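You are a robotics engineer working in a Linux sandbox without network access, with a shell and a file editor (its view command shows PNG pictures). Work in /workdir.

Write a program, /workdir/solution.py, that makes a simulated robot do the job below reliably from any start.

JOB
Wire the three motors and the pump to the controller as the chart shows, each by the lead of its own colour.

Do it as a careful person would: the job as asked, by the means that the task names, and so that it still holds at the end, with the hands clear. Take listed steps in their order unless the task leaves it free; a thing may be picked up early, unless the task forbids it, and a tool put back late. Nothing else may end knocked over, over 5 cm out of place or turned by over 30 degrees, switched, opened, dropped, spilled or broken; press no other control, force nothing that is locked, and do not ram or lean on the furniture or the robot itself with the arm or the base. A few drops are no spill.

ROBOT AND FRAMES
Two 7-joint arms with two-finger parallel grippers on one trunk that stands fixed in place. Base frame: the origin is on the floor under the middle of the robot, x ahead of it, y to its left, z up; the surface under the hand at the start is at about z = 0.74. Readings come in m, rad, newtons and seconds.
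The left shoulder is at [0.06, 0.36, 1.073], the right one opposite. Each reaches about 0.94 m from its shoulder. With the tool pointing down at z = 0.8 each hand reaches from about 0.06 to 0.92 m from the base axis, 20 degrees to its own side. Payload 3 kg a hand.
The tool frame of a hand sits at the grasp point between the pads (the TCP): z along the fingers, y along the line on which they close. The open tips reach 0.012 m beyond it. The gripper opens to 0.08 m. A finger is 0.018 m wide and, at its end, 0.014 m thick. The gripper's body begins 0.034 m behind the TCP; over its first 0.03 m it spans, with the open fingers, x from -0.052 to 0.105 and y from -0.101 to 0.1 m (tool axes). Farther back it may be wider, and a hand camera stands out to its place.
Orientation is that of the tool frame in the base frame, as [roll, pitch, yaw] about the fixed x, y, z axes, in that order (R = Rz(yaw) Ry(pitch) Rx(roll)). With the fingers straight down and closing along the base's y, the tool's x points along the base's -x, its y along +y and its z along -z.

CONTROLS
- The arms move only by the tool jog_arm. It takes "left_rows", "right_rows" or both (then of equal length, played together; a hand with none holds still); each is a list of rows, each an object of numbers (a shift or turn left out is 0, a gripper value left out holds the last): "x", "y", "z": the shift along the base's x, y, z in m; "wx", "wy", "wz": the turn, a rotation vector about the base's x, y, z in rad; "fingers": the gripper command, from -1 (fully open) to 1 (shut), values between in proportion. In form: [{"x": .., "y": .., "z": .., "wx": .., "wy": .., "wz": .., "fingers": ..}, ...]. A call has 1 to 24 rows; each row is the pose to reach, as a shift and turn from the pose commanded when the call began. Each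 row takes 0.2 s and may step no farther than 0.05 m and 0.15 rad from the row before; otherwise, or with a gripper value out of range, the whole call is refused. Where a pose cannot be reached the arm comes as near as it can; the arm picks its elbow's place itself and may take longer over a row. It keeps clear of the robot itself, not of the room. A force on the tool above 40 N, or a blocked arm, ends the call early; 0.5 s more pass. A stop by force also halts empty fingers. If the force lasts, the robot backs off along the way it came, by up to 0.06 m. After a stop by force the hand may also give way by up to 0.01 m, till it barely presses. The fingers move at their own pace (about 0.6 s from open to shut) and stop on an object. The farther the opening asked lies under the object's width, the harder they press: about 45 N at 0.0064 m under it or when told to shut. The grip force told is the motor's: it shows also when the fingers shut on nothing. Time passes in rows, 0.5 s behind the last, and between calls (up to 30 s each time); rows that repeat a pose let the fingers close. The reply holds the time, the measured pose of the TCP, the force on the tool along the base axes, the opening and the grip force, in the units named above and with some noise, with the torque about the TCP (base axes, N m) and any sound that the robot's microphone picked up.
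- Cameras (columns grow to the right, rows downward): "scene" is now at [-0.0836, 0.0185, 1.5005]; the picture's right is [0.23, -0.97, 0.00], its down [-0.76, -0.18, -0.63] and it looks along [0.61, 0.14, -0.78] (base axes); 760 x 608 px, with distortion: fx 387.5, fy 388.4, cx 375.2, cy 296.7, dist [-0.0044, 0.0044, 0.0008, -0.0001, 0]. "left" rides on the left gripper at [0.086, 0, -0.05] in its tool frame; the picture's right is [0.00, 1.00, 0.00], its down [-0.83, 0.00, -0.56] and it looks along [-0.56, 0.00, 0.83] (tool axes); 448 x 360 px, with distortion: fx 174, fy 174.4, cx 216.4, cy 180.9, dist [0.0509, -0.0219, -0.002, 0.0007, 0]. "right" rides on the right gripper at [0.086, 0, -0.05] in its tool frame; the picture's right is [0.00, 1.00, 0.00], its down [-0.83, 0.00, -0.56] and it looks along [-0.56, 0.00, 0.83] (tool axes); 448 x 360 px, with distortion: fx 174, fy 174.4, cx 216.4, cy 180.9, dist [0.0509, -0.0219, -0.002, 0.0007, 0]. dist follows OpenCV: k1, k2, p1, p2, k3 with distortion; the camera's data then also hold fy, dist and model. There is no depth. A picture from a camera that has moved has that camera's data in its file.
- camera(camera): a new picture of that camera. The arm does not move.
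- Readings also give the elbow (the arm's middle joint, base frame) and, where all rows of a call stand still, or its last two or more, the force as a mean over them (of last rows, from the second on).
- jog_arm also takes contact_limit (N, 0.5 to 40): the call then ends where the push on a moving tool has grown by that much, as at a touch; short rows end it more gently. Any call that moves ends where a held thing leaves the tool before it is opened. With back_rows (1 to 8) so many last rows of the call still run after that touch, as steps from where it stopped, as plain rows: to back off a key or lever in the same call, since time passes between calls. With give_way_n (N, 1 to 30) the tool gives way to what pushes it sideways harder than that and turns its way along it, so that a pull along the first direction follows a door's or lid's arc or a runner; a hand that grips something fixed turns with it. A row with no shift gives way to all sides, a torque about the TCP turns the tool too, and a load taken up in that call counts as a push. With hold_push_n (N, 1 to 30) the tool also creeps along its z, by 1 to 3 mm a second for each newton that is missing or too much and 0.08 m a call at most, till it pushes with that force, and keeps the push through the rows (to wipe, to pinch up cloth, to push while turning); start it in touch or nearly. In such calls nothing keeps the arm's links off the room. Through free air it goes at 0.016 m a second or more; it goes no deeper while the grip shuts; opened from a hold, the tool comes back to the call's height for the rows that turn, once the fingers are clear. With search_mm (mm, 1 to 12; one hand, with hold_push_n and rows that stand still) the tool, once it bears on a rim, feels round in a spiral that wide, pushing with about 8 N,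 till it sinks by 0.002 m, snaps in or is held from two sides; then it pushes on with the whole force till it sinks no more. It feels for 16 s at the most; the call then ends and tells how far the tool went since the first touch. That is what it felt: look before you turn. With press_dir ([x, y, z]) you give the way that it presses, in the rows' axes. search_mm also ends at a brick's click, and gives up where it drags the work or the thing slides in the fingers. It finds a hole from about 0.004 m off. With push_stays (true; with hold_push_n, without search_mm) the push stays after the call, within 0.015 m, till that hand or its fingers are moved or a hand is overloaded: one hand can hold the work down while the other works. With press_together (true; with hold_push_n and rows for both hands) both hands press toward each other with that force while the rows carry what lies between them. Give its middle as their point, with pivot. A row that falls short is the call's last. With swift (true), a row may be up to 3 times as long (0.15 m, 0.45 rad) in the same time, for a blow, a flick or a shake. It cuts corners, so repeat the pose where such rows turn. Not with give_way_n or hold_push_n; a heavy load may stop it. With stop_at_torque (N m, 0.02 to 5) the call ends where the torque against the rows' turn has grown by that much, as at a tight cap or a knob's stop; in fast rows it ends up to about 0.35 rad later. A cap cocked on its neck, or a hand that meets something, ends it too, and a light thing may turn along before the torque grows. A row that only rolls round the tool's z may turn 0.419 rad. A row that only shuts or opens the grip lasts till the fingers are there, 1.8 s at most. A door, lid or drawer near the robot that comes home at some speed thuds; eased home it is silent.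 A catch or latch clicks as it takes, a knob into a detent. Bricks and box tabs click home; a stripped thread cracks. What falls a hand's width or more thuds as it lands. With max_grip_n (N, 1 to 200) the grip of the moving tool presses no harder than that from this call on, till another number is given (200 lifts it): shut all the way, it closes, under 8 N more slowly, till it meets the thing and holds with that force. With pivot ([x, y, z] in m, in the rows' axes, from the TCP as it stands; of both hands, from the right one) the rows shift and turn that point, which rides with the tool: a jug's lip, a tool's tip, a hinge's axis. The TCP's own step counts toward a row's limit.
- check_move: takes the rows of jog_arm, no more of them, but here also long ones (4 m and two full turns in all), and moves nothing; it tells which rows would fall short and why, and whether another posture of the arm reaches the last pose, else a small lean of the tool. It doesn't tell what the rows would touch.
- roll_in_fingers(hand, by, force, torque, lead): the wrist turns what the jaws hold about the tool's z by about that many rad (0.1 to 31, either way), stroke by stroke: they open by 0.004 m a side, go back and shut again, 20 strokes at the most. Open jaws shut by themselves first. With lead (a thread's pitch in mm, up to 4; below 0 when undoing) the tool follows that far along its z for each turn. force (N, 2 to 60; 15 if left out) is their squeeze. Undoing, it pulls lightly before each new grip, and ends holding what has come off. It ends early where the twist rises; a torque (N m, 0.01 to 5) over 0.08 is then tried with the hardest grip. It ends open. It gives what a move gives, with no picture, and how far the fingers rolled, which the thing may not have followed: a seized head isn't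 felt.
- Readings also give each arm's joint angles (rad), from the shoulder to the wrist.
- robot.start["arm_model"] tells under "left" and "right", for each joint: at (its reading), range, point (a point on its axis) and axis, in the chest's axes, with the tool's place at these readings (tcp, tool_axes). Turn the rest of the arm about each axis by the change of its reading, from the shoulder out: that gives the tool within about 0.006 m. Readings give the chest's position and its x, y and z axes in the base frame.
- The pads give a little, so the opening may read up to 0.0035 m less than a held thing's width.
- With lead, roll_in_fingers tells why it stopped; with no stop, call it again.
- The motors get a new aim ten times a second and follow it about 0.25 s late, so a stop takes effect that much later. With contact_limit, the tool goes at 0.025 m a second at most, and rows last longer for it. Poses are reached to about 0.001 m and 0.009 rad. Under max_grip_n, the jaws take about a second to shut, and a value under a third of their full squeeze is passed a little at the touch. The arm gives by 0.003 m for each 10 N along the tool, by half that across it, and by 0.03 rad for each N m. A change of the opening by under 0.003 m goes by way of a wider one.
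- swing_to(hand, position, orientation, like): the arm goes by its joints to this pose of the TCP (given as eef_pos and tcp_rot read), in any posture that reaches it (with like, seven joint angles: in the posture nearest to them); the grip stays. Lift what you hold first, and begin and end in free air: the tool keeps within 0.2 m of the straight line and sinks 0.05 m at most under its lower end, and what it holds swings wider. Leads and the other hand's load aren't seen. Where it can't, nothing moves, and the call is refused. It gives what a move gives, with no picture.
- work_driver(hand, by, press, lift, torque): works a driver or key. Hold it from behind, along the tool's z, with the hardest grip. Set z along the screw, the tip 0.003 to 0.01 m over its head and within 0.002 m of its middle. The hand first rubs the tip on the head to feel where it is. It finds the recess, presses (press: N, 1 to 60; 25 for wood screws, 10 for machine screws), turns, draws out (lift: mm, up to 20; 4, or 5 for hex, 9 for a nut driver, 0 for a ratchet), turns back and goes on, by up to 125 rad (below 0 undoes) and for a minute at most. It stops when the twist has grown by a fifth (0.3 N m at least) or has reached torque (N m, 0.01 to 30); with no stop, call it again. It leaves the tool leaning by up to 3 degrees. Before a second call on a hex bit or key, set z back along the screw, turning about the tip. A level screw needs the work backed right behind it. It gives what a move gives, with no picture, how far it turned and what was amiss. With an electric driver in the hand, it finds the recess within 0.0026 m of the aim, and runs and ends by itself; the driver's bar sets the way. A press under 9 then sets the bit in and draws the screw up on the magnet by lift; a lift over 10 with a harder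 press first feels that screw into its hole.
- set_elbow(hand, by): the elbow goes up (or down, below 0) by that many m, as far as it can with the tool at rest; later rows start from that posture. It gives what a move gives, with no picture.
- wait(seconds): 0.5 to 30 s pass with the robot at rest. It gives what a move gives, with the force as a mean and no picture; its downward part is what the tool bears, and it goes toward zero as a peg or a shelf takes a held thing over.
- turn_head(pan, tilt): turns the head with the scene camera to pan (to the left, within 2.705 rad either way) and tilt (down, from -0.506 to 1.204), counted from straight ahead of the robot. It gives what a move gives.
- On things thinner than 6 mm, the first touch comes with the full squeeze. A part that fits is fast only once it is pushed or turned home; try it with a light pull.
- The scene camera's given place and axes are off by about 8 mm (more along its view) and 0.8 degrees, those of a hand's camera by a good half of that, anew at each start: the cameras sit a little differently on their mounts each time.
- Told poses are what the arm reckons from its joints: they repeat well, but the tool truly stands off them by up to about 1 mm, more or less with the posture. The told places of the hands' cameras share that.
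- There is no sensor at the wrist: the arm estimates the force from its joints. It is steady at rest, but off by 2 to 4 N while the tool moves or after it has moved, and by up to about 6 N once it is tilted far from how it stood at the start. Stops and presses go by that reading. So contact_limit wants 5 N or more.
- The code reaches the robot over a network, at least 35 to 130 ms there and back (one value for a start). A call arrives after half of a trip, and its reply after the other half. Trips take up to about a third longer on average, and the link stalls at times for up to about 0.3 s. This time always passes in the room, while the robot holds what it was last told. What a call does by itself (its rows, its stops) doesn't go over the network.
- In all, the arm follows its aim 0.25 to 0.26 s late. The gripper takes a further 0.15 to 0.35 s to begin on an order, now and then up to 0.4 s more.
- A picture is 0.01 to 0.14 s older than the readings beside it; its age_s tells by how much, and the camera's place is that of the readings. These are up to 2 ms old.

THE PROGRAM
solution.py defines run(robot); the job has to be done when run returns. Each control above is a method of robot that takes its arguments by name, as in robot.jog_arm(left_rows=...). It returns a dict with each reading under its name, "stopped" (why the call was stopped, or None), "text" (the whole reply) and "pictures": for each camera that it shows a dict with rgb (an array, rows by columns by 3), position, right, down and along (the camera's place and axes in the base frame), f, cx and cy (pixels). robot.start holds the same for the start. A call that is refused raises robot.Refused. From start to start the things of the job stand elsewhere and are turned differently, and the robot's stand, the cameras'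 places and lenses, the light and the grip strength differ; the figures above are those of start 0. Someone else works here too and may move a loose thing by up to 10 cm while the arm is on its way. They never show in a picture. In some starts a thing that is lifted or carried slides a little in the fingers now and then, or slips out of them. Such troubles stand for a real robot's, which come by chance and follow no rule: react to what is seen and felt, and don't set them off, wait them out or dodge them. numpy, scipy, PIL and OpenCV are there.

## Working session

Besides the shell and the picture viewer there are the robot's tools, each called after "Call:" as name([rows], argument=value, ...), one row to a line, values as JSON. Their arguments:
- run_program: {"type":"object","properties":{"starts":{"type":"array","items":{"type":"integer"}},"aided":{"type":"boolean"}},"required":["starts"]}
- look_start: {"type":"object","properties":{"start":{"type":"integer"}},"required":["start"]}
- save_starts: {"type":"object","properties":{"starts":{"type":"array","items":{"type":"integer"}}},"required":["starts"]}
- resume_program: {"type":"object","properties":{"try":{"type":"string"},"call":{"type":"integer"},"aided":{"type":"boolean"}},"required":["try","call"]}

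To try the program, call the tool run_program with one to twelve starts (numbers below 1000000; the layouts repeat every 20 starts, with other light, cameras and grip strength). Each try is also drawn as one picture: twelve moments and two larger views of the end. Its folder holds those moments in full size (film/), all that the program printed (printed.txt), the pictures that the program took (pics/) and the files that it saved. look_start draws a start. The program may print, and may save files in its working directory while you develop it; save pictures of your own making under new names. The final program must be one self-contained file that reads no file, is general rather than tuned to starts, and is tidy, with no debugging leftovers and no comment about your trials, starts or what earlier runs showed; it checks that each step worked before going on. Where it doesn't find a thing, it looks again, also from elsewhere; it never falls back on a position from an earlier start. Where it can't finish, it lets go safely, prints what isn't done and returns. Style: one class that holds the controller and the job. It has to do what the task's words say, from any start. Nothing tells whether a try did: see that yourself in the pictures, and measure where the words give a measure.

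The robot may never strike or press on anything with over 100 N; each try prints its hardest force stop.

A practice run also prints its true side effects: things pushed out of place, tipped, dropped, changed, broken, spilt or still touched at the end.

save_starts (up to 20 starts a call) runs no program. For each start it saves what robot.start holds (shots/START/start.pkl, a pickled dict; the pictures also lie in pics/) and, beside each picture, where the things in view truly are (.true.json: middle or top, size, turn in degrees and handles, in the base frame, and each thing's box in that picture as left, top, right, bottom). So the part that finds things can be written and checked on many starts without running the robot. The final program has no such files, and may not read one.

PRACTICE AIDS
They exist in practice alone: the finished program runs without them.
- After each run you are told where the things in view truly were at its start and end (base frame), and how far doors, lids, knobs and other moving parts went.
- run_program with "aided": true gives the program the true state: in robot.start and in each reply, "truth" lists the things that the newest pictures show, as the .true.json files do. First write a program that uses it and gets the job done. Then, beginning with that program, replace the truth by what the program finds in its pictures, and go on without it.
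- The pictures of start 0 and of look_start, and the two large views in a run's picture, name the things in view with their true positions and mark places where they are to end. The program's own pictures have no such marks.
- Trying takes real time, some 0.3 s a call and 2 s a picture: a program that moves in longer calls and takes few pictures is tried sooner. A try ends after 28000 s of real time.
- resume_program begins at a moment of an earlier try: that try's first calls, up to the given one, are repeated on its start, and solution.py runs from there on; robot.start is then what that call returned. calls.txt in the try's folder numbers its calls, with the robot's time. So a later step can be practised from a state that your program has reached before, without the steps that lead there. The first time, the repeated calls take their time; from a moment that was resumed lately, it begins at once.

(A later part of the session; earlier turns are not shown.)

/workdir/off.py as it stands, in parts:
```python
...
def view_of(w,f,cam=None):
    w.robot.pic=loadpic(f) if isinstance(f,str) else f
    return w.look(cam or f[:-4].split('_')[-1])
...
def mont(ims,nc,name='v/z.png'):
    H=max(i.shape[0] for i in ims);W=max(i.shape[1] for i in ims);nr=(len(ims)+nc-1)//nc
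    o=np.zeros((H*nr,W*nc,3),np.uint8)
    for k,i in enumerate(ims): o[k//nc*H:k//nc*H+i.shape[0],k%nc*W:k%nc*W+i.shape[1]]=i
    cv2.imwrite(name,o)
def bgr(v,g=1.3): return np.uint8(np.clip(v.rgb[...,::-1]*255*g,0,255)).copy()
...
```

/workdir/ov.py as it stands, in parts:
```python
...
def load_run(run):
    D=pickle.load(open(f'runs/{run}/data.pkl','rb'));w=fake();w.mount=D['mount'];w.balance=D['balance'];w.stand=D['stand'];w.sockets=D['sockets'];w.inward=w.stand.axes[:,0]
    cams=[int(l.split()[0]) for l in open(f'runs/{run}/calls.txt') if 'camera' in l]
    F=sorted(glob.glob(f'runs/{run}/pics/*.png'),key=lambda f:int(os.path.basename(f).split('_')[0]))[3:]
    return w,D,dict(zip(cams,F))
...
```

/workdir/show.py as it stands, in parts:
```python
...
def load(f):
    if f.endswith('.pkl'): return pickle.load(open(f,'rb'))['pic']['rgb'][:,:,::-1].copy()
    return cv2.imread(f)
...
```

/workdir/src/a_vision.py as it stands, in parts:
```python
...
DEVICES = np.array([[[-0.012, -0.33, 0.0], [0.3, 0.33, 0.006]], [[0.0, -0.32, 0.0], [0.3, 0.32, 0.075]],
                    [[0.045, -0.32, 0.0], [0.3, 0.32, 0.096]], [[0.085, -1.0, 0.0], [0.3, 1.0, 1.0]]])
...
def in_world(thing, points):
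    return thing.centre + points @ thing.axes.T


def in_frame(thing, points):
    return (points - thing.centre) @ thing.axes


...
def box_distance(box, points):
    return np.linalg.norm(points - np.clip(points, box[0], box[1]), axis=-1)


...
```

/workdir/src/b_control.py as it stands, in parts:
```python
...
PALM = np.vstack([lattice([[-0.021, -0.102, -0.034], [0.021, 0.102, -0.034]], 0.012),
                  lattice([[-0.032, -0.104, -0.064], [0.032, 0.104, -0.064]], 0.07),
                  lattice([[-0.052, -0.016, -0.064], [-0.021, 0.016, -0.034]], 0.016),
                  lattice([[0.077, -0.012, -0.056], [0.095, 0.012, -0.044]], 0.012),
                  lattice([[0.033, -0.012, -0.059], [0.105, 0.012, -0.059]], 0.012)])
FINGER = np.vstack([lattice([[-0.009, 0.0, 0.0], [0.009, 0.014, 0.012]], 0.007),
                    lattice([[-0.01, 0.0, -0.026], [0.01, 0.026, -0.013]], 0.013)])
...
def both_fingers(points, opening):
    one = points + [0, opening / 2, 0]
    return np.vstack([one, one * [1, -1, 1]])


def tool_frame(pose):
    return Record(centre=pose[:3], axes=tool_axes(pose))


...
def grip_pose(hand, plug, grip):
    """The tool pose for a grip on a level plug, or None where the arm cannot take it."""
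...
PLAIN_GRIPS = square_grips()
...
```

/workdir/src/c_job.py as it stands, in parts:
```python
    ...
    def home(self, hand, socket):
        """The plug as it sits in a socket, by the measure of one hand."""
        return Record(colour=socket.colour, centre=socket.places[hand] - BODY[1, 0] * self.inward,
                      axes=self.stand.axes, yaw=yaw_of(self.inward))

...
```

```bash
cd /workdir && cat src/c_job.py
```

```text
    def open_sockets(self, colour=None):
        return [socket for socket in self.sockets if not socket.filled and colour in (None, socket.colour)]

    def mate(self, socket):
        """The socket at the other end of the same lead."""
        return next(other for other in self.sockets if other.colour == socket.colour and other is not socket)

    def home(self, hand, socket):
        """The plug as it sits in a socket, by the measure of one hand."""
        return Record(colour=socket.colour, centre=socket.places[hand] - BODY[1, 0] * self.inward,
                      axes=self.stand.axes, yaw=yaw_of(self.inward))

    # ------------------------------------------------------------ finding plugs

    def survey_plugs(self):
        """Look over the bench, from more places as long as a loose plug is missing."""
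        grid = in_world(self.stand, lattice([[-0.32, -0.4, 0.007], [0.0, 0.5, 0.007]], 0.001).reshape(321, -1, 3))
        found = []
        for left in (0, 0.17, -0.17):
            view = self.look_from(self.active, self.at_stand(0.11, left, 0.18, tilt=-0.2))
            if left == 0:
                self.overview = view
            found += [plug for plug in find_plugs(view, grid) if plug.score > 0.9]
            self.plugs = []
            for plug in sorted(found, key=attrgetter("score"), reverse=True):
                rivals = [other for other in self.plugs if other.colour == plug.colour]
                if len(rivals) < len(self.open_sockets(plug.colour)) and all(apart(plug, other) > 0.014 for other in rivals):
                    self.plugs.append(plug)
            if sum(plug.score > 1.15 for plug in self.plugs) == len(self.open_sockets()):
                break

    def find_again(self, view, plug):
        """Update a plug from a new picture; false if it is no longer about there."""
        for span in (6, 20):
            seen = match_plug(view, plug.colour, plug.centre, span)
            if seen.score > (1.25 if span < 10 else 0.95) and min(self.plugs, key=lambda p: apart(p, seen)) is plug:
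                vars(plug).update(vars(match_plug(view, plug.colour, seen.centre, 6)))
                return True
        return False

    # ------------------------------------------------------------ planning

    def obstacles(self, target):
        boxes = [(self.stand, box) for box in DEVICES]
        boxes += [(socket, SEATED) for socket in self.sockets if socket.filled]
        return boxes + [(plug, box) for plug in self.plugs if plug is not target for box in (BODY, NOSE, BOOT)]

    def seat_pose(self, hand, plug, grip, socket):
        """The tool pose that has the plug home in the socket, or None if the arm cannot get there."""
        home, square = self.home(hand, socket), Record(**{**vars(grip), "skew": 0})
        seat, start = grip_pose(hand, home, square), grip_pose(hand, plug, grip)
        if seat is not None and abs(seat[3] - start[3] - wrapped(home.yaw - plug.yaw)) < 1:
            return seat
        return None

    def cables_at(self, plug, cables, pose, points, heights):
        """The share of tool points that would come down on a cable at any of the heights."""
        flat = in_world(tool_frame(pose), points) * [1, 1, 0]
        layers = flat + (self.stand.centre[2] + np.array(heights))[:, None, None] * UP
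        return sample(cables, project(plug.view, layers)).mean()

    def best_grasp(self, plug, grips, obstacles, socket=None, margin=0.0, like=None):
        """The cheapest clear grasp; with a socket, one from which the plug can be pushed into it."""
        cables, best = stray_cables(plug), None
        for grip, hand in itertools.product(grips, socket.places if socket else SIDE):
            if best and grip.cost >= best.cost:
                break
            pose = grip_pose(hand, plug, grip)
            seat = self.seat_pose(hand, plug, grip, socket) if socket and pose is not None else pose
            if seat is None:
                continue
            cost = grip.cost + 0.1 * (hand != self.active)
            cost += 20 * max(0.0, 0.025 - min(spare_reach(hand, pose), spare_reach(hand, seat)))
            cost += 2 * bool(like and (hand != like.hand or abs(pose[3] - like.pose[3]) > 1))
            cost += self.cables_at(plug, cables, pose, grip.soles, [0.003]) * (40 if grip.floor < 0.004 else 3)
            lowest = in_frame(self.stand, in_world(tool_frame(pose), PALM))[:, 2].min()
            if (not best or cost < best.cost) and lowest > 0.008 and is_clear(pose, grip.opening, obstacles, margin):
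                best = Record(hand=hand, grip=grip, pose=pose, seat=seat, cost=cost)
        return best

    def plan_grasp(self, plug, socket=None, like=None):
        """A grasp for wiring the plug to a socket or, without one, just for moving it."""
        grips = SQUARE_GRIPS if socket else CARRYING_GRIPS
        return self.best_grasp(plug, grips, self.obstacles(plug), socket, like=like)

    def entry(self, plug, grasp):
        """Where to lower the fingers so that they brush other cables aside on their way to the grasp."""
        cables, obstacles = stray_cables(plug), self.obstacles(plug)
        jaws = lattice([[-0.009, -0.018, 0.012], [0.009, 0.018, 0.012]], 0.002)
        best, least = grasp.pose, self.cables_at(plug, cables, grasp.pose, jaws, [0.014]) - 0.01
        for way in (1, -1):
            for distance in np.arange(0.01, 0.065, 0.01):
                pose = shifted(grasp.pose, way * distance * heading(grasp.pose[3]))
                if spare_reach(grasp.hand, pose) < 0 or not is_clear(pose, grasp.grip.opening, obstacles):
                    break
                cost = 3 * self.cables_at(plug, cables, pose, jaws, [0.003, 0.014, 0.03]) + 0.2 * distance
                if cost < least:
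                    best, least = pose, cost
        return best

    def clutter(self, spot, length, width):
        """The share of the ground round a spot that is not bare bench."""
        ground = in_world(spot, lattice([[-length, -width, -0.004], [length, width, -0.004]], 0.002))
        return 1 - sample(self.overview.layers["wood"], project(self.overview, ground[None])).mean()

    def free_spot(self, plug, socket, grasp):
        """The tool pose at which the grasp can lay the plug to be wired from there, or None."""
        obstacles = self.obstacles(plug)
        bend = plug.centre - LEAD_LENGTH / 2 * heading(plug.yaw)
        spots = []
        for centre in in_world(self.stand, lattice([[-0.23, -0.27, 0.007], [-0.095, 0.33, 0.007]], 0.015)):
            yaw = plug.yaw + np.clip(wrapped(yaw_of(centre - bend) - plug.yaw), -0.6, 0.6)
            spot = Record(colour=plug.colour, centre=centre, axes=turned(yaw), yaw=yaw, view=self.overview)
            spot.cost = (0.5 * apart(spot, plug) + abs(LEAD_LENGTH / 2 - np.linalg.norm(centre - bend))
                         + self.clutter(spot, 0.024, 0.03))
            if all(apart(spot, other) > 0.05 for other in self.plugs if other is not plug):
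                spots.append(spot)
        for spot in sorted(spots, key=attrgetter("cost")):
            pose = grip_pose(grasp.hand, spot, grasp.grip)
            if (pose is not None and abs(pose[3] - grasp.pose[3]) < 1
                    and is_clear(pose, grasp.grip.opening, obstacles, 0.004)
                    and self.best_grasp(spot, PLAIN_GRIPS, obstacles, socket, margin=0.012)):
                return pose
        return None

    def landing(self, socket):
        """A clear place on the bench for the free end that belongs in a socket."""
        left = in_frame(self.stand, socket.centre)[1]
        centres = in_world(self.stand, lattice([[-0.2, left - 0.08, 0.007], [-0.14, left + 0.08, 0.007]], 0.02))
        aim = in_world(self.stand, np.array([-0.18, left, 0.007]))
        return min(centres, key=lambda centre: self.clutter(Record(centre=centre, axes=self.stand.axes), 0.045, 0.05)
                   + 0.5 * np.linalg.norm(centre - aim))

    # ------------------------------------------------------------ handling

    def holds(self, grasp):
        return grasp.grip.widths[0] < self.opening(grasp.hand) < grasp.grip.widths[1]

    def let_go(self, hand, opening):
        self.grip(hand, max(opening, self.opening(hand) + 0.005))
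        self.rise(hand, 0.04)

    def close_on(self, grasp, entry):
        """Lower the open fingers at the entry, go to the grasp and shut them; true if they hold."""
        hand, opening = grasp.hand, grasp.grip.opening
        self.travel(hand, shifted(entry, 0.025 * UP), LOOK_HEIGHT, opening=opening)
        self.move(hand, entry, grasp.pose, contact_limit=8)
        if np.linalg.norm(self.tool(hand).centre - grasp.pose[:3]) < 0.003:
            self.grip(hand, 0)
            if self.holds(grasp):
                return True
        self.grip(hand, opening)
        self.rise(hand, 0.04)
        return False

    def pick(self, plug, socket=None):
        """Grasp a lying plug after a close look at it; None if that fails."""
        grasp = self.plan_grasp(plug, socket)
        for _ in range(3):
            self.use(grasp.hand)
            above = grasp.pose[:3] * [1, 1, 0] + 0.025 * heading(grasp.pose[3]) + (BENCH_Z + LOOK_HEIGHT) * UP
            view = self.look_from(grasp.hand, np.r_[above, grasp.pose[3], min(grasp.pose[4], 0) / 2])
            if not self.find_again(view, plug):
                return None
            grasp, before = self.plan_grasp(plug, socket, like=grasp), grasp
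            if not grasp:
                return None
            if grasp.hand == before.hand and abs(grasp.pose[3] - before.pose[3]) < 1:
                return grasp if self.close_on(grasp, self.entry(plug, grasp)) else None
        return None

    def lay_down(self, grasp, pose, height):
        """Lay the held plug on the bench at a tool pose; a hand that has lost it only draws back."""
        hand = grasp.hand
        if self.opening(hand) > 0.004:
            self.travel(hand, shifted(pose, 0.015 * UP), height, speed=0.1)
        if self.opening(hand) > 0.004:
            self.move(hand, pose, contact_limit=6)
        self.let_go(hand, grasp.grip.opening)

    def shift_plug(self, plug, socket):
        """Move a plug to where it can be grasped for wiring; false if no way to do so is seen."""
        grasp = self.plan_grasp(plug)
        if not grasp or self.free_spot(plug, socket, grasp) is None:
            return False
        grasp = self.pick(plug)
        if grasp:
            spot = self.free_spot(plug, socket, grasp)
            self.lay_down(grasp, grasp.pose if spot is None else spot, 0.05)
        return True

    def lay_out(self, grasp, socket):
        """Lift the whole lead by the held plug and lay it down with its free end in the open."""
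        hand, landing = grasp.hand, self.landing(self.mate(socket))
        turn = 1.7 * np.sign(in_frame(self.mate(socket), socket.centre)[1])
        away = heading(yaw_of(self.inward) + turn)

        def over(distance, height):
            point = landing + distance * away + height * UP
            return within_reach(hand, np.r_[point, grasp.seat[3] + turn, grasp.seat[4]])

        arc = [over(0.48 * np.sin(angle), 0.48 * np.cos(angle)) for angle in (0.1, 0.4, 0.7)]
        if not self.glide(hand, shifted(self.pose[hand], 0.1 * UP), over(0, 0.42), speed=0.15):
            return False
        self.move(hand, over(0, LEAD_LENGTH + 0.05), contact_limit=10)
        return self.holds(grasp) and self.glide(hand, *arc, over(0.3, 0.1), speed=0.1)

    def held_plug(self, hand, guess):
        """The held plug as the hand's camera sees it; it and the guess are in the tool frame."""
        view, tool = self.look(hand), self.tool(hand)
        freedom, best = [0.006, 0.003, 0.006, 0.01, 0.3, 0.02], None
        for shift, pitch in itertools.product((0, 0.003, -0.003), (0, 0.25, -0.25)):
            start = nudged(carried(guess, ORIGIN, tool), np.array([shift, 0, shift, 0, pitch, 0]))
            fitted = fit_plug(view, fit_plug(view, start, freedom), freedom)
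            if best is None or fitted.fit > best.fit + 0.1:
                best = fitted
            if best.fit > 0.6:
                break
        best.sight = (best.centre - view.centre) @ tool.axes
        return carried(best, tool, ORIGIN)

    def true_seat(self, grasp, socket, meant, first):
        """The seating pose allowing for how the plug has slid since its first picture; None if too far."""
        now = self.held_plug(grasp.hand, first)
        if first.fit < 0.45:
            return grasp.seat
        if now.fit < 0.4:
            return None
        offset, sight = in_frame(meant, first.centre), first.sight @ meant.axes
        slide = in_frame(meant, now.centre) - offset
        pitch = Rotation.from_matrix(first.axes.T @ now.axes).as_rotvec()[1]
        offset = np.clip(offset - sight * offset[2] / sight[2], [-0.006, -0.002, 0], [0.006, 0.002, 0])
        change = np.r_[offset, 0, 0, 0]
        if np.linalg.norm(slide) > 0.0015 or abs(pitch) > 0.06:
            change += [slide[0], 0, slide[2], 0, pitch, 0]
        plug = nudged(meant, change)
        tool = carried(ORIGIN, plug, self.home(grasp.hand, socket))
        seat = np.r_[tool.centre, grasp.seat[3], np.arcsin(-tool.axes[2, 0])]
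        self.note(socket, meant, first, now, change)
        devices = [(self.stand, box) for box in DEVICES]
        if abs(pitch) > 0.25 or np.linalg.norm(slide) > 0.006 or not is_clear(seat, 0.018, devices, -0.001):
            return None
        return seat

    def push_home(self, hand, seat):
        """Push the held plug into the socket before it; true if it snapped in."""
        self.sounds.clear()
        self.move(hand, shifted(seat, 0.002 * self.inward), speed=0.01, contact_limit=10)
        if self.opening(hand) > 0.004:
            self.jog(hand, [self.pose[hand]] * 9, hold_push_n=20, search_mm=3, press_dir=self.inward.tolist())
        return self.heard("snap") and not self.heard("pop")

    def connect(self, grasp, socket, lay_out):
        """Take the held plug to its socket and push it home, or else put it down again."""
        hand = grasp.hand
        meant = carried(self.home(hand, socket), tool_frame(grasp.seat), ORIGIN)
        first = self.held_plug(hand, meant)
        waiting = shifted(grasp.seat, self.stand.axes @ [-0.065, 0.035 * SIDE[hand], 0.025])
        if (not lay_out or self.lay_out(grasp, socket)) and self.travel(hand, waiting, 0.075, speed=0.12):
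            seat = self.true_seat(grasp, socket, meant, first) if self.holds(grasp) else None
            if seat is not None:
                before = shifted(seat, -0.017 * self.inward)
                if self.glide(hand, shifted(before, 0.025 * UP), before, speed=0.07) and self.push_home(hand, seat):
                    socket.filled = True
                    socket.grasp = Record(hand=hand, pose=self.pose[hand], seat=seat,
                                          grip=Record(**{**vars(grasp.grip), "opening": 0.023}))
                    self.let_go(hand, 0.023)
                    return
                self.move(hand, before, speed=0.04)
        spot = Record(centre=self.landing(socket), yaw=yaw_of(self.inward))
        pose = within_reach(hand, shifted(grasp.seat, spot.centre - self.home(hand, socket).centre))
        self.lay_down(grasp, pose, 0.075)

    def grasp_seated(self, socket):
        self.use(socket.grasp.hand)
        return self.close_on(socket.grasp, socket.grasp.pose)

    def begin_again(self, socket):
        """Pull a plug out again so as to draw the lead's other end from where it cannot be grasped."""
        grasp = socket.grasp
        if self.grasp_seated(socket):
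            self.move(grasp.hand, shifted(grasp.pose, -0.015 * self.inward), contact_limit=30)
            self.glide(grasp.hand, shifted(grasp.pose, 0.025 * UP - 0.02 * self.inward),
                       shifted(grasp.pose, 0.05 * UP - 0.06 * self.inward), speed=0.07)
            socket.filled = False
            self.connect(grasp, socket, lay_out=True)

    # ------------------------------------------------------------ the job

    def pairings(self, colour):
        """A lead's loose plugs with the sockets that leave its cable uncrossed, the device's end first."""
        plugs = [plug for plug in self.plugs if plug.colour == colour]
        sockets = self.open_sockets(colour)
        if len(plugs) == 2:
            left = np.cross(UP, plugs[0].axes[:, 0] + plugs[1].axes[:, 0])
            plugs.sort(key=lambda plug: plug.centre @ left)
        pairs = list(zip(plugs, sockets) if len(plugs) == 2 else itertools.product(plugs, sockets))
        return sorted(pairs, key=lambda pair: -apart(pair[1], self.stand))

    def lies_awry(self, plug, socket):
        """Whether carrying this plug straight to its socket could swing the lead's other end astray."""
        if self.mate(socket).filled:
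            return False
        gaps = [-in_frame(self.stand, other.centre)[0] for other in self.plugs
                if other.colour == plug.colour and other is not plug]
        bend = plug.centre - LEAD_LENGTH / 2 * heading(plug.yaw)
        return not gaps or gaps[0] < 0.11 or np.linalg.norm(bend - socket.centre) > 0.37

    def lead_order(self):
        """The unfinished leads, ordered so that their loops will fall on few of the loose plugs."""
        def cover(colour, later):
            a, b = (socket.centre - 0.05 * self.inward for socket in self.sockets if socket.colour == colour)
            bend = (a + b) / 2 - 0.18 * self.inward
            loop = np.vstack([np.linspace(a, bend, 30), np.linspace(b, bend, 30)])
            return sum(np.exp(-(np.linalg.norm((loop - plug.centre)[:, :2], axis=1).min() / 0.05) ** 2)
                       for plug in self.plugs if plug.colour in later)

        colours = [colour for colour in COLOURS if self.open_sockets(colour)]
        order = min(itertools.permutations(colours),
                    key=lambda order: sum(cover(colour, order[i + 1:]) for i, colour in enumerate(order)))
        return sorted(order, key=lambda colour: (self.handled[colour] // 7, self.handled[colour] == 0))

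    def advance(self, colour):
        """Take the next step with a lead; false if there is none to take."""
        for plug, socket in self.pairings(colour):
            if self.plan_grasp(plug, socket):
                grasp = self.pick(plug, socket)
                if grasp:
                    self.connect(grasp, socket, self.lies_awry(plug, socket))
                return True
            if self.shift_plug(plug, socket):
                return True
        for socket in self.sockets:
            if socket.colour == colour and socket.filled:
                self.begin_again(socket)
                return True
        return False

    def wire(self):
        for _ in range(24):
            if not self.open_sockets():
                break
            self.survey_plugs()
            for colour in self.lead_order():
                if self.advance(colour):
                    self.handled[colour] += 1
                    break
            else:
                break

    def run(self):
        if self.survey_stand():
            self.wire()
            for socket in self.open_sockets():
                print(f"Not done: a {socket.colour} socket has no plug in it.")
        else:
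            print("Not done: the sockets could not be found.")
        self.park(self.active)
```

```bash
cd /workdir && cat p.sh ov.py off.py && ls runs | tail -12 && ls runs/$(ls runs | tail -1)
```

```text
#!/bin/bash
for r in "$@"; do echo "== $r"; sed 's/  *$//' runs/$r/printed.txt | cut -c1-210; done
# top-down montage of the survey views of a run:  ov.py run [first last]
from off import *
def load_run(run):
    D=pickle.load(open(f'runs/{run}/data.pkl','rb'));w=fake();w.mount=D['mount'];w.balance=D['balance'];w.stand=D['stand'];w.sockets=D['sockets'];w.inward=w.stand.axes[:,0]
    cams=[int(l.split()[0]) for l in open(f'runs/{run}/calls.txt') if 'camera' in l]
    F=sorted(glob.glob(f'runs/{run}/pics/*.png'),key=lambda f:int(os.path.basename(f).split('_')[0]))[3:]
    return w,D,dict(zip(cams,F))
if __name__=='__main__':
  ims=[]
  for arg in sys.argv[1:]:
    run,*rng=arg.split(':');lo,hi=(list(map(int,rng))+[0,9999][len(rng):])
    w,D,F=load_run(run);res=.002
    G=in_world(w.stand,np.stack(np.meshgrid(np.arange(.07,-.32,-res),np.arange(.40,-.40,-res),[.004],indexing='ij'),-1)[:,:,0])
    for m in D['marks']:
        n=min(k for k in F if k>m)
        if not lo<=n<=hi: continue
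        v=view_of(w,F[n]);im=sample(bgr(v,.62/np.median(v.rgb[...,0])),project(v,G));cv2.putText(im,run[9:]+' #'+str(n),(3,185),0,.45,(255,0,255),1);ims.append(im)
  mont(ims,3);print(len(ims))
import glob,json,pickle,sys,os,time
exec(open('src/a_vision.py').read()+open('src/b_control.py').read()+(open('src/c_job.py').read() if os.path.exists('src/c_job.py') else ''))
np.set_printoptions(precision=4,suppress=True,linewidth=200)
def loadpic(f):
    p=json.load(open(f[:-4]+'.json')); p['rgb']=cv2.imread(f)[:,:,::-1].copy(); return p
class Fake:
    def __init__(s): s.start=pickle.load(open('shots/0/start.pkl','rb')); s.pic=None
    def camera(s,camera): return {'pictures':{camera:s.pic}}
def fake():
    return Wiring(Fake())
def view_of(w,f,cam=None):
    w.robot.pic=loadpic(f) if isinstance(f,str) else f
    return w.look(cam or f[:-4].split('_')[-1])
def files(run,cam): return sorted(glob.glob(f'runs/{run}/pics/*_{cam}.png'),key=lambda f:int(os.path.basename(f).split('_')[0]))
def mont(ims,nc,name='v/z.png'):
    H=max(i.shape[0] for i in ims);W=max(i.shape[1] for i in ims);nr=(len(ims)+nc-1)//nc
    o=np.zeros((H*nr,W*nc,3),np.uint8)
    for k,i in enumerate(ims): o[k//nc*H:k//nc*H+i.shape[0],k%nc*W:k%nc*W+i.shape[1]]=i
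    cv2.imwrite(name,o)
def bgr(v,g=1.3): return np.uint8(np.clip(v.rgb[...,::-1]*255*g,0,255)).copy()
def layimg(v):
    L=v.layers;C=dict(red=(0,0,255),blue=(255,0,0),green=(0,200,0),yellow=(0,230,230),pale=(255,255,255),dark=(90,0,90),wood=(60,80,100))
    return np.uint8(np.clip(sum(L[k][...,None]*np.array(c) for k,c in C.items()),0,255))
008_start19
008_start6
008_start7
009_start6
010_start0
010_start6
011_start12
011_start26
012_start0
012_start12
012_start6
012_start7
calls.txt
data.pkl
film
film.png
pics
printed.txt
solution.py
```

View /workdir/start0/pics/000_scene.png

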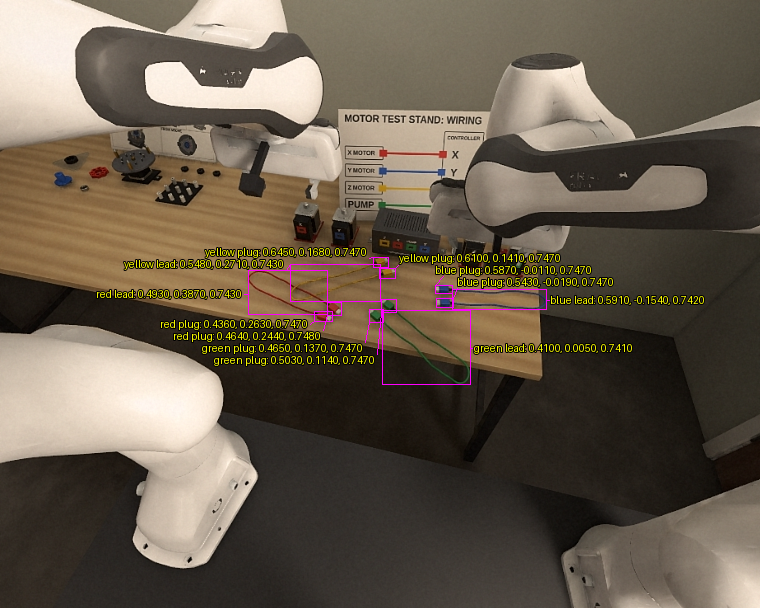

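```bash
cd /workdir && ./p.sh 012_start6 012_start12 | cut -c1-170
```

```text
== 012_start6
#35 stand [0.781 0.011 0.739] 0.05 L-R [-1.307 -0.893  2.074]
#37 S b(100,-103)104 b(57,-93)104 g(189,-40)78 g(146,-50)76 r(232,15)-84 r(188,22)-82 y(89,165)-100 y(46,157)-100
#43  grasp r t0 s0.00 ti0.00 al-1 fl2 op34 c0.0 e0 (147,-51) 17.6
#50   push  [-0.2 -2.2  0.4] fit 0.67 0.85 ch [ 0.3  0.2 -0. ] 0 true [-0.5 -0.5  0.8] -1
#59 S b(100,-101)104 b(58,-91)104 g(190,-42)72 r(232,17)-82 r(189,23)-80 y(91,166)-100 y(48,159)-100
#67  grasp r t0 s0.00 ti0.25 al-4 fl2 op34 c0.3 e0 (192,-47) 17.6
#75   push  [-0.7 -1.7  0.4] fit 0.69 0.63 ch [-0.   0.3  0.1] 0 true [-0.7  0.2  1.8] 0
#81 S b(101,-101)104 b(58,-91)104 r(233,16)-82 r(189,23)-82 y(47,158)-102/1.18 y(90,166)-102/1.18
#87  grasp l t0 s0.00 ti0.00 al-1 fl2 op34 c0.0 e0 (188,21) 17.6
#92   SLID fit 0.72 0.74 ch [-2.5  0.8 -0.3] -1 true [-2.7 -1.   0.4] -1
#92  lay (161,245)
#95    ~ the force on the tool changed by as much as w [] (161,245,14)
#101 S b(100,-103)104 b(57,-93)102 r(234,17)-70 r(161,243)6 y(89,165)-102 y(46,157)-100
#108  grasp l t0 s0.00 ti0.00 al-1 fl2 op34 c0.0 e0 (162,245) 17.6
#109  layout (180,18)
#121   push  [ 1.6  0.8 -0.7] fit 0.78 0.74 ch [0.8 0.3 0. ] 0 true [-0.9 -1.1  1.2] 0
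#127 S b(100,-103)104 b(57,-93)102 r(194,-8)-78 y(46,157)-100 y(89,165)-102
#132  grasp l t0 s0.00 ti0.25 al-4 fl2 op34 c0.3 e0 (195,-6) 17.6
#139   push  [ 0.3  0.9 -0.2] fit 0.74 0.72 ch [-3.7  0.7  0.1] -1 true [-3.2 -1.2  0.1] -1
#144 S b(57,-93)102 b(100,-103)104 y(89,165)-100 y(45,157)-102
#151  grasp l t90 s0.00 ti0.00 al0 fl11 op38 c2.0 e0 (89,165) 23.0
#151  lay (190,81)
#158 S b(100,-103)104 b(57,-93)104 y(189,81)-116 y(45,156)-106
#168  grasp r t180 s0.00 ti-0.30 al-4 fl2 op34 c1.0 e0 (188,86) 17.6
#169  layout (180,14)
#180   push  [ 0.4 -2.8  0.9] fit 0.84 0.94 ch [ 2.4 -1.  -1.2] 1 true [ 0.8  0.1 -0.1] 1
#188 S b(101,-101)104 b(58,-91)104 y(209,6)70
#195  grasp l t0 s0.00 ti0.00 al-1 fl2 op34 c0.2 e0 (210,5) 17.6
#203   push  [ 0.6  2.3 -0.8] fit 0.74 0.73 ch [-0.2  1.7 -0.1] -1 true [-0.8 -0.5  0. ] -1
#210 S b(100,-103)104 b(57,-93)104
#217  grasp r t-90 s0.00 ti0.00 al0 fl11 op38 c2.0 e0 (100,-101) 23.0
#217  lay (176,-65)
#221    ~ the force on the tool changed by as much as w [] (176,-65,24)
#226 S b(175,-64)120 b(58,-90)106
#235  grasp l t180 s0.00 ti-0.30 al-4 fl2 op34 c0.8 e0 (173,-71) 17.6
#236  layout (200,26)
#248   push  [-2.7  0.1 -1.5] fit 0.86 0.86 ch [-0.  -0.3 -0.7] 1 true [ 2.  -0.8  1.3] 2
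#253 S b(210,-8)-94
#261  grasp l t0 s0.30 ti0.25 al-4 fl2 op34 c2.2 e-10 (211,-6) 17.6
#269   push  [ 3.   0.5 -0.9] fit 0.83 0.65 ch [1.6 0.7 0.2] -0 true [-1.  -0.7  1.6] -1
#274 end

== 012_start12
#35 stand [0.58 0.01 0.74] -0.16 L-R [ 1.648  2.502 -0.528]
#37 S b(119,-72)60 b(80,-93)58 g(162,-11)90 g(118,-9)90 r(210,143)-60 r(171,165)-62 y(141,54)-84 y(97,58)-84
#43  grasp r t0 s0.00 ti0.00 al-1 fl2 op28 c0.5 e0 (120,-11) 17.1
#46   SLID fit 0.70 0.79 ch [-0.8  0.8  0.1] -2 true [ 0.9  0.4 -0.3] 0
#46  lay (141,-247)
#48    ~ the force on the tool changed by as much as w [] (141,-247,16)
#54 S b(80,-91)58 b(121,-75)60 g(165,-14)80 g(141,-249)0 r(212,142)-60 r(174,164)-58 y(143,52)-84 y(99,57)-84
#61  grasp r t0 s-0.17 ti0.00 al-1 fl2 op34 c0.9 e0 (141,-248) 17.1
#62  layout (200,62)
#73   push  [-0.4  0.4  0.6] fit 0.71 0.77 ch [ 0.2 -0.9  0. ] 0 true [ 2.1  0.4 -0.9] -3
#79 S b(121,-75)58 b(80,-91)54 g(186,66)112 r(212,142)-60 r(174,164)-62 y(142,52)-84 y(99,56)-82
#86  grasp r t0 s0.00 ti0.00 al-1 fl2 op34 c0.0 e0 (186,66) 17.1
#89   SLID fit 0.72 0.81 ch [ 0.3  0.6 -1.6] -5 true [-1.5  0.7 -0.7] -4
#89  lay (181,-18)
#91    ~ the force on the tool changed by as much as w [] (181,-18,16)
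#97 S b(80,-91)58 b(120,-75)58 g(184,-5)94 r(212,142)-60 r(174,164)-58 y(142,52)-84 y(99,56)-84
#105  grasp r t0 s0.00 ti0.00 al-1 fl2 op34 c0.0 e0 (183,-5) 17.1
#110   SLID fit 0.69 0.81 ch [-1.2  0.9 -0.7] -5 true [-0.7  0.5 -0.9] -5
#110  lay (201,62)
#112    ~ the force on the tool changed by as much as w [] (201,63,16)
#118 S b(121,-74)58 b(80,-91)58 g(201,62)64 r(212,142)-60 r(174,164)-58 y(143,52)-84 y(99,56)-84
#124  grasp r t0 s0.00 ti0.00 al-1 fl2 op34 c0.0 e0 (200,61) 17.1
#133   push  [-0.4  1.3  0.7] fit 0.78 0.84 ch [-1.8  0.7 -0.1] -1 true [ 0.   0.1 -0.8] 0
#139 S b(80,-91)58 b(120,-75)58 r(212,142)-60 r(174,164)-60 y(143,52)-84 y(99,57)-84
#148  grasp r t180 s0.00 ti-0.30 al-4 fl2 op34 c0.8 e0 (142,57) 17.1
#149  layout (200,54)
#164   push  [-0.8  0.3 -0.6] fit 0.87 0.93 ch [-2.5 -0.6 -0.9] -3 true [-0.2  0.7 -1.2] -3
#172 S b(80,-91)58 b(120,-75)58 r(212,142)-60 r(174,164)-62 y(173,72)66
#179  grasp r t0 s0.00 ti0.00 al-1 fl2 op34 c0.0 e0 (173,72) 17.1
#186   push  [0.6 1.3 0.4] fit 0.78 0.79 ch [-1.7  0.2  0.4] -1 true [-1.1  0.5  0.2] 0
#194 S b(80,-91)58 b(121,-75)58 r(212,142)-60 r(174,164)-62
#204  grasp l t0 s0.00 ti0.00 al-1 fl2 op34 c0.0 e0 (172,166) 17.1
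#210   push  [ 1.2  1.6 -0.4] fit 0.80 0.85 ch [-0.2  2.  -0.6] -1 true [-1.2  0.3 -0.3] 0
#215 S b(78,-89)58 b(118,-72)58/1.19 r(209,143)-60
#224  grasp l t0 s0.00 ti0.00 al-1 fl2 op34 c0.0 e0 (210,144) 17.5
#228   SLID fit 0.79 0.77 ch [ 1.1  2.  -1. ] -4 true [-0.9 -0.6 -0.2] -3
#228  lay (201,58)
#232    ~ the force on the tool changed by as much as w [] (201,59,16)
#239 S b(78,-89)58 b(119,-72)56/1.18 r(195,54)-68
#248  grasp l t0 s0.00 ti0.00 al-1 fl2 op34 c0.0 e0 (196,55) 17.1
#254   push  [ 0.   0.6 -0.1] fit 0.80 0.72 ch [ 1.4  2.  -0.1] 0 true [ 1.5  0.1 -0.3] -1
#260 S b(78,-88)56 b(119,-72)60/1.18
#267  grasp l t0 s0.00 ti0.00 al-1 fl5 op34 c1.2 e-20 (121,-73) 17.1
#268  layout (200,26)
#282   push  [-1.6 -0.7  1.2] fit 0.87 0.87 ch [-1.6  0.3 -0.2] 8 true [-1.3  0.2 -1.1] 8
#288 S b(213,-10)-96
#295  grasp l t0 s0.00 ti0.00 al-1 fl5 op34 c1.3 e-30 (213,-11) 17.1
#303   push  [ 5.3 -0.2 -3.5] fit 0.86 0.90 ch [ 4.1  1.3 -0.2] -1 true [-0.7  0.6  2.6] -3
#307 end
```

```bash
cd /workdir && cat > /tmp/t.py <<'E'
from ov import *
for run in ('012_start0','012_start6','012_start7','012_start12'):
    w,D,F=load_run(run)
    out=[]
    for s in w.sockets:
        for h in s.places:
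            out.append('%s%s %.1f/%.1f'%(s.colour[0],h[0],*(in_frame(w.stand,s.places[h])[[0,2]]*1e3)))
    print(run,' '.join(out))
for g in PLAIN_GRIPS:
    s=w.sockets[3];seat=grip_pose('right',w.home('right',s),g)
    if seat is None: seat=grip_pose('left',w.home('left',s),g)
    pts=in_frame(w.stand,in_world(tool_frame(seat),np.vstack([PALM,both_fingers(FINGER,.018)])))
    print(g.turn,g.tilt,g.along,[(round(box_distance(b,pts[:len(PALM)]).min()*1e3,1),round(box_distance(b,pts[len(PALM):]).min()*1e3,1)) for b in DEVICES])
E
PYTHONPATH=. python3 /tmp/t.py
```

```text
Traceback (most recent call last):
  File "/tmp/t.py", line 1, in <module>
    from ov import *
  File "/workdir/ov.py", line 2, in <module>
    from off import *
  File "/workdir/off.py", line 2, in <module>
    exec(open('src/a_vision.py').read()+open('src/b_control.py').read()+(open('src/c_job.py').read() if os.path.exists('src/c_job.py') else ''))
    ~~~~^^^^^^^^^^^^^^^^^^^^^^^^^^^^^^^^^^^^^^^^^^^^^^^^^^^^^^^^^^^^^^^^^^^^^^^^^^^^^^^^^^^^^^^^^^^^^^^^^^^^^^^^^^^^^^^^^^^^^^^^^^^^^^^^^^^^^^^^
  File "<string>", line 16, in <module>
ModuleNotFoundError: No module named 'cv2'
```

```bash
cd /workdir && cp /tmp/t.py t7.py && python3 t7.py
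```

```text
012_start0 gr -0.2/44.5 yr 0.3/44.5 br 0.3/44.4 bl -0.6/45.2 gr 0.3/44.5 gl -0.5/45.3 rr 0.4/44.5 rl -0.2/45.3 yr 0.4/44.6 yl -0.1/45.3 bl -0.0/45.7 rl -0.0/45.8
012_start6 gr -0.1/44.5 yr 0.3/44.1 br 0.5/44.1 bl -0.9/46.1 gr 0.8/43.9 gl -0.7/46.1 rr 0.4/44.1 rl -0.7/46.1 yr 0.6/44.1 yl -0.5/46.1 bl 0.3/45.7 rl -0.2/45.5
012_start7 gr -0.4/44.8 yr 0.1/44.5 br -0.6/45.0 bl 0.7/45.0 gr -0.8/45.2 gl 1.0/44.8 rr -1.4/45.4 rl 1.2/44.9 yr -1.2/45.3 yl 1.3/44.8 bl 1.4/44.8 rl -1.2/45.8
012_start12 gr 0.2/45.0 yr -0.4/45.2 br -0.7/45.3 bl 0.6/44.9 gr -0.7/45.3 gl 0.7/44.7 rr -1.1/45.4 rl 0.8/44.8 yr -1.0/45.3 yl 0.9/44.7 bl 1.1/44.4 rl -0.7/45.2
0 0.0 -0.0009999999999999992 [(np.float64(80.3), np.float64(34.3)), (np.float64(11.3), np.float64(3.7)), (np.float64(6.7), np.float64(48.7)), (np.float64(46.7), np.float64(88.7))]
0 0.25 -0.003689059306450077 [(np.float64(81.8), np.float64(35.8)), (np.float64(17.9), np.float64(4.7)), (np.float64(19.9), np.float64(49.7)), (np.float64(59.5), np.float64(89.7))]
3.141592653589793 -0.3 -0.004144270882066528 [(np.float64(81.7), np.float64(35.7)), (np.float64(19.4), np.float64(4.7)), (np.float64(23.2), np.float64(49.7)), (np.float64(19.0), np.float64(89.7))]
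3.141592653589793 -0.45 -0.005323610330508855 [(np.float64(80.9), np.float64(35.4)), (np.float64(24.2), np.float64(4.7)), (np.float64(34.6), np.float64(49.7)), (np.float64(34.2), np.float64(89.7))]
0 0.45 -0.005323610330508855 [(np.float64(80.9), np.float64(35.4)), (np.float64(24.2), np.float64(4.7)), (np.float64(33.4), np.float64(49.7)), (np.float64(71.0), np.float64(89.7))]
```

```bash
cd /workdir && ./p.sh 012_start7 | awk -F'[# ]' '$2>=370 && $2<=430' | cut -c1-150; ./p.sh 012_start7 | grep -i "40\|above" | grep "~" | cut -c1-150; ./p.sh 012_start0 | awk -F'[# ]' '$2>=238 && $2<=275' | cut -c1-190; cat show.py
```

```text
#378  grasp l t0 s0.00 ti0.00 al-1 fl5 op34 c1.1 e-60 (168,-37) FAILED 0.0
#378  pick FAILED y(167,-37)-24
#386 S y(150,-78)-66
#395  grasp l t0 s0.00 ti0.00 al-1 fl5 op34 c1.3 e-30 (151,-79) 17.5
#397    ~ None ['heard: pop, pop'] (77,90,80)
#398  lay (141,14)
#410 S y(83,6)-90
#417  grasp l t90 s0.00 ti0.00 al0 fl11 op38 c2.5 e-60 (83,1) 23.5
#417  lay (230,81)
#418    ~ None ['heard: pop'] (230,81,37)
#241 S r(209,108)-90 r(190,123)-96 y(70,30)-56 y(35,56)-52
#250  grasp l t0 s-0.30 ti0.45 al-9 fl5 op34 c7.2 e0 (191,133) 17.1
#252    ~ None ['heard: pop, pop'] (86,326,83)
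#255   SLID fit 0.47 0.50 ch [-3.9 -1.4  4.2] -17 true [ 6.  -0.5  2.8] 1
#255  lay (149,246)
#262    ~ None ['left hand out of reach, approached as far as the arm can: row 5 (row 5: joint 1, 6 at its end (1 is at the shoulder); short by 0.024 m and 0.07 rad)'] (136,163,131)
#264    ~ None ['left hand out of reach, approached as far as the arm can: row 1 (row 1: joint 1, 6 at its end (1 is at the shoulder); short by 0.008 m and 0.017 rad)'] (137,161,131)
#265 S r(215,145)-70 r(129,248)-18 y(89,87)-58 y(51,104)-54
#268    ~ None ['left hand out of reach, approached as far as the arm can: row 13 (row 13: joint 5, 6 at its end (1 is at the shoulder); short by 0.007 m and 0.017 rad'] (116,291,80)
#272    ~ None ['left hand out of reach, approached as far as the arm can: row 3 (row 3: joint 1, 6 at its end (1 is at the shoulder); short by 0.004 m and 0.017 rad)'] (117,268,33)
#273    ~ the force on the tool changed by as much as w [] (117,268,18)
#275    ~ None ['left hand out of reach, approached as far as the arm can: row 4 (row 4: joint 1, 6 at its end (1 is at the shoulder); short by 0.011 m and 0.017 rad)'] (119,269,46)
import sys,pickle,cv2,numpy as np
def load(f):
    if f.endswith('.pkl'): return pickle.load(open(f,'rb'))['pic']['rgb'][:,:,::-1].copy()
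    return cv2.imread(f)
sc=float(sys.argv[1]); nc=int(sys.argv[2])
ims=[]
for f in sys.argv[3:]:
    im=cv2.resize(load(f),None,fx=sc,fy=sc,interpolation=cv2.INTER_CUBIC if sc>=1 else cv2.INTER_AREA)
    cv2.putText(im,f.split('/')[-1],(5,15),0,.5,(255,0,255),1); ims.append(im)
H=max(i.shape[0] for i in ims);W=max(i.shape[1] for i in ims)
nr=(len(ims)+nc-1)//nc
o=np.zeros((H*nr,W*nc,3),np.uint8)
for k,i in enumerate(ims): o[k//nc*H:k//nc*H+i.shape[0],k%nc*W:k%nc*W+i.shape[1]]=i
cv2.imwrite('v/z.png',o)
```

```bash
cd /workdir && sed -n '255,266p' runs/012_start0/calls.txt | cut -c1-260; python3 -c "
import pickle,numpy as np
s=pickle.load(open('shots/0/start.pkl','rb'));print(s.keys())
m=s['arm_model']['left'];print(m.keys() if isinstance(m,dict) else type(m))
for j in m['joints']: print({k:np.round(v,3).tolist() for k,v in j.items()})
"
```

```text
255 455.1 s camera
256 459.4 s jog_arm
257 460.5 s wait
258 461.3 s jog_arm
259 462.6 s jog_arm
260 464.6 s jog_arm
261 466.1 s jog_arm
262 468.9 s jog_arm
263 470.0 s wait
264 470.9 s jog_arm
265 471.0 s camera
266 474.5 s jog_arm
dict_keys(['stopped', 'text', 'time', 'left_eef_pos', 'left_tcp_rot', 'left_contact_force', 'left_moment', 'left_opening', 'left_finger_force', 'left_joint angles', 'left_elbow', 'right_eef_pos', 'right_tcp_rot', 'right_contact_force', 'right_moment', 'right_opening', 'right_finger_force', 'right_joint angles', 'right_elbow', 'chest position', 'chest axes', 'head pan, tilt', 'pictures', 'arm_model'])
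dict_keys(['at', 'range', 'point', 'axis', 'slides', 'tcp', 'tool_axes'])Traceback (most recent call last):
  File "<string>", line 5, in <module>
    for j in m['joints']: print({k:np.round(v,3).tolist() for k,v in j.items()})
             ~^^^^^^^^^^
KeyError: 'joints'
```

```bash
cd /workdir && cat > pv.py <<'E'
# pictures by call number:  pv.py [scale] run:lo:hi ...
from ov import *
args=sys.argv[1:];sc=float(args.pop(0)) if ':' not in args[0] else 1
ims=[]
for a in args:
    run,lo,hi=a.split(':');w,D,F=load_run(run)
    for n in F:
        if int(lo)<=n<=int(hi):
            v=view_of(w,F[n]);im=bgr(v,.6/np.median(v.rgb[...,0]))
            if sc>1: im=im[40:260,110:330]
            im=cv2.resize(im,None,fx=sc,fy=sc,interpolation=cv2.INTER_CUBIC if sc>1 else cv2.INTER_AREA);cv2.putText(im,run[9:]+' #%d'%n,(3,14),0,.45,(255,0,255),1);ims.append(im)
mont(ims,min(len(ims),4));print(len(ims))
E
python3 pv.py 1.4 012_start7:388:396 012_start7:411:417 012_start0:243:255; python3 -c "
import pickle,numpy as np
s=pickle.load(open('shots/0/start.pkl','rb'))
for h in ('left','right'):
  m=s['arm_model'][h]
  for k,v in m.items(): print(k,np.round(v,3).tolist())
"
```

```text
6
at [0.086, -0.564, 0.094, 2.513, 0.054, 1.191, 0.145]
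range [[-2.862, 2.862], [-1.728, 1.728], [-2.862, 2.862], [0.105, 3.037], [-2.862, 2.862], [-0.576, 3.124], [-3.648, 2.077]]
point [[0.06, 0.36, 0.0], [0.06, 0.36, 0.0], [-0.108, 0.374, 0.267], [-0.04, 0.361, 0.311], [0.343, 0.3, 0.245], [0.343, 0.3, 0.245], [0.43, 0.288, 0.138]]
axis [[0.0, 0.0, -1.0], [0.086, 0.996, 0.0], [0.533, -0.046, -0.845], [0.164, 0.985, 0.05], [-0.919, 0.134, 0.37], [0.145, 0.99, 0.0], [-0.0, 0.0, 1.0]]Traceback (most recent call last):
  File "<string>", line 6, in <module>
    for k,v in m.items(): print(k,np.round(v,3).tolist())
                                  ~~~~~~~~^^^^^
    return _wrapfunc(a, 'round', decimals=decimals, out=out)
    return _wrapit(obj, method, *args, **kwds)
    result = getattr(arr, method)(*args, **kwds)
numpy._core._exceptions._UFuncOutputCastingError: Cannot cast ufunc 'multiply' output from dtype('float64') to dtype('bool') with casting rule 'same_kind'
```

View /workdir/v/z.png

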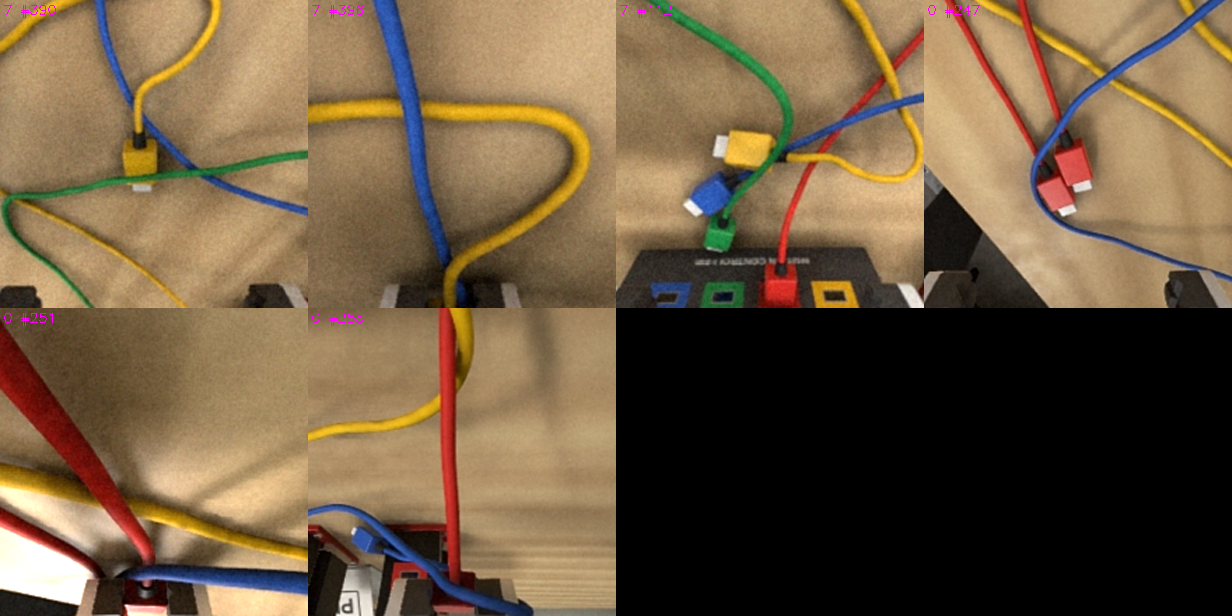

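```bash
cd /workdir && sed -i 's/im=im\[40:260,110:330\]/im=im[200:340,146:286]/' pv.py && python3 pv.py 2.2 012_start7:396:396 012_start0:251:255 012_start12:268:268 012_start6:169:179  012_start12:296:302
```

```text
8
```

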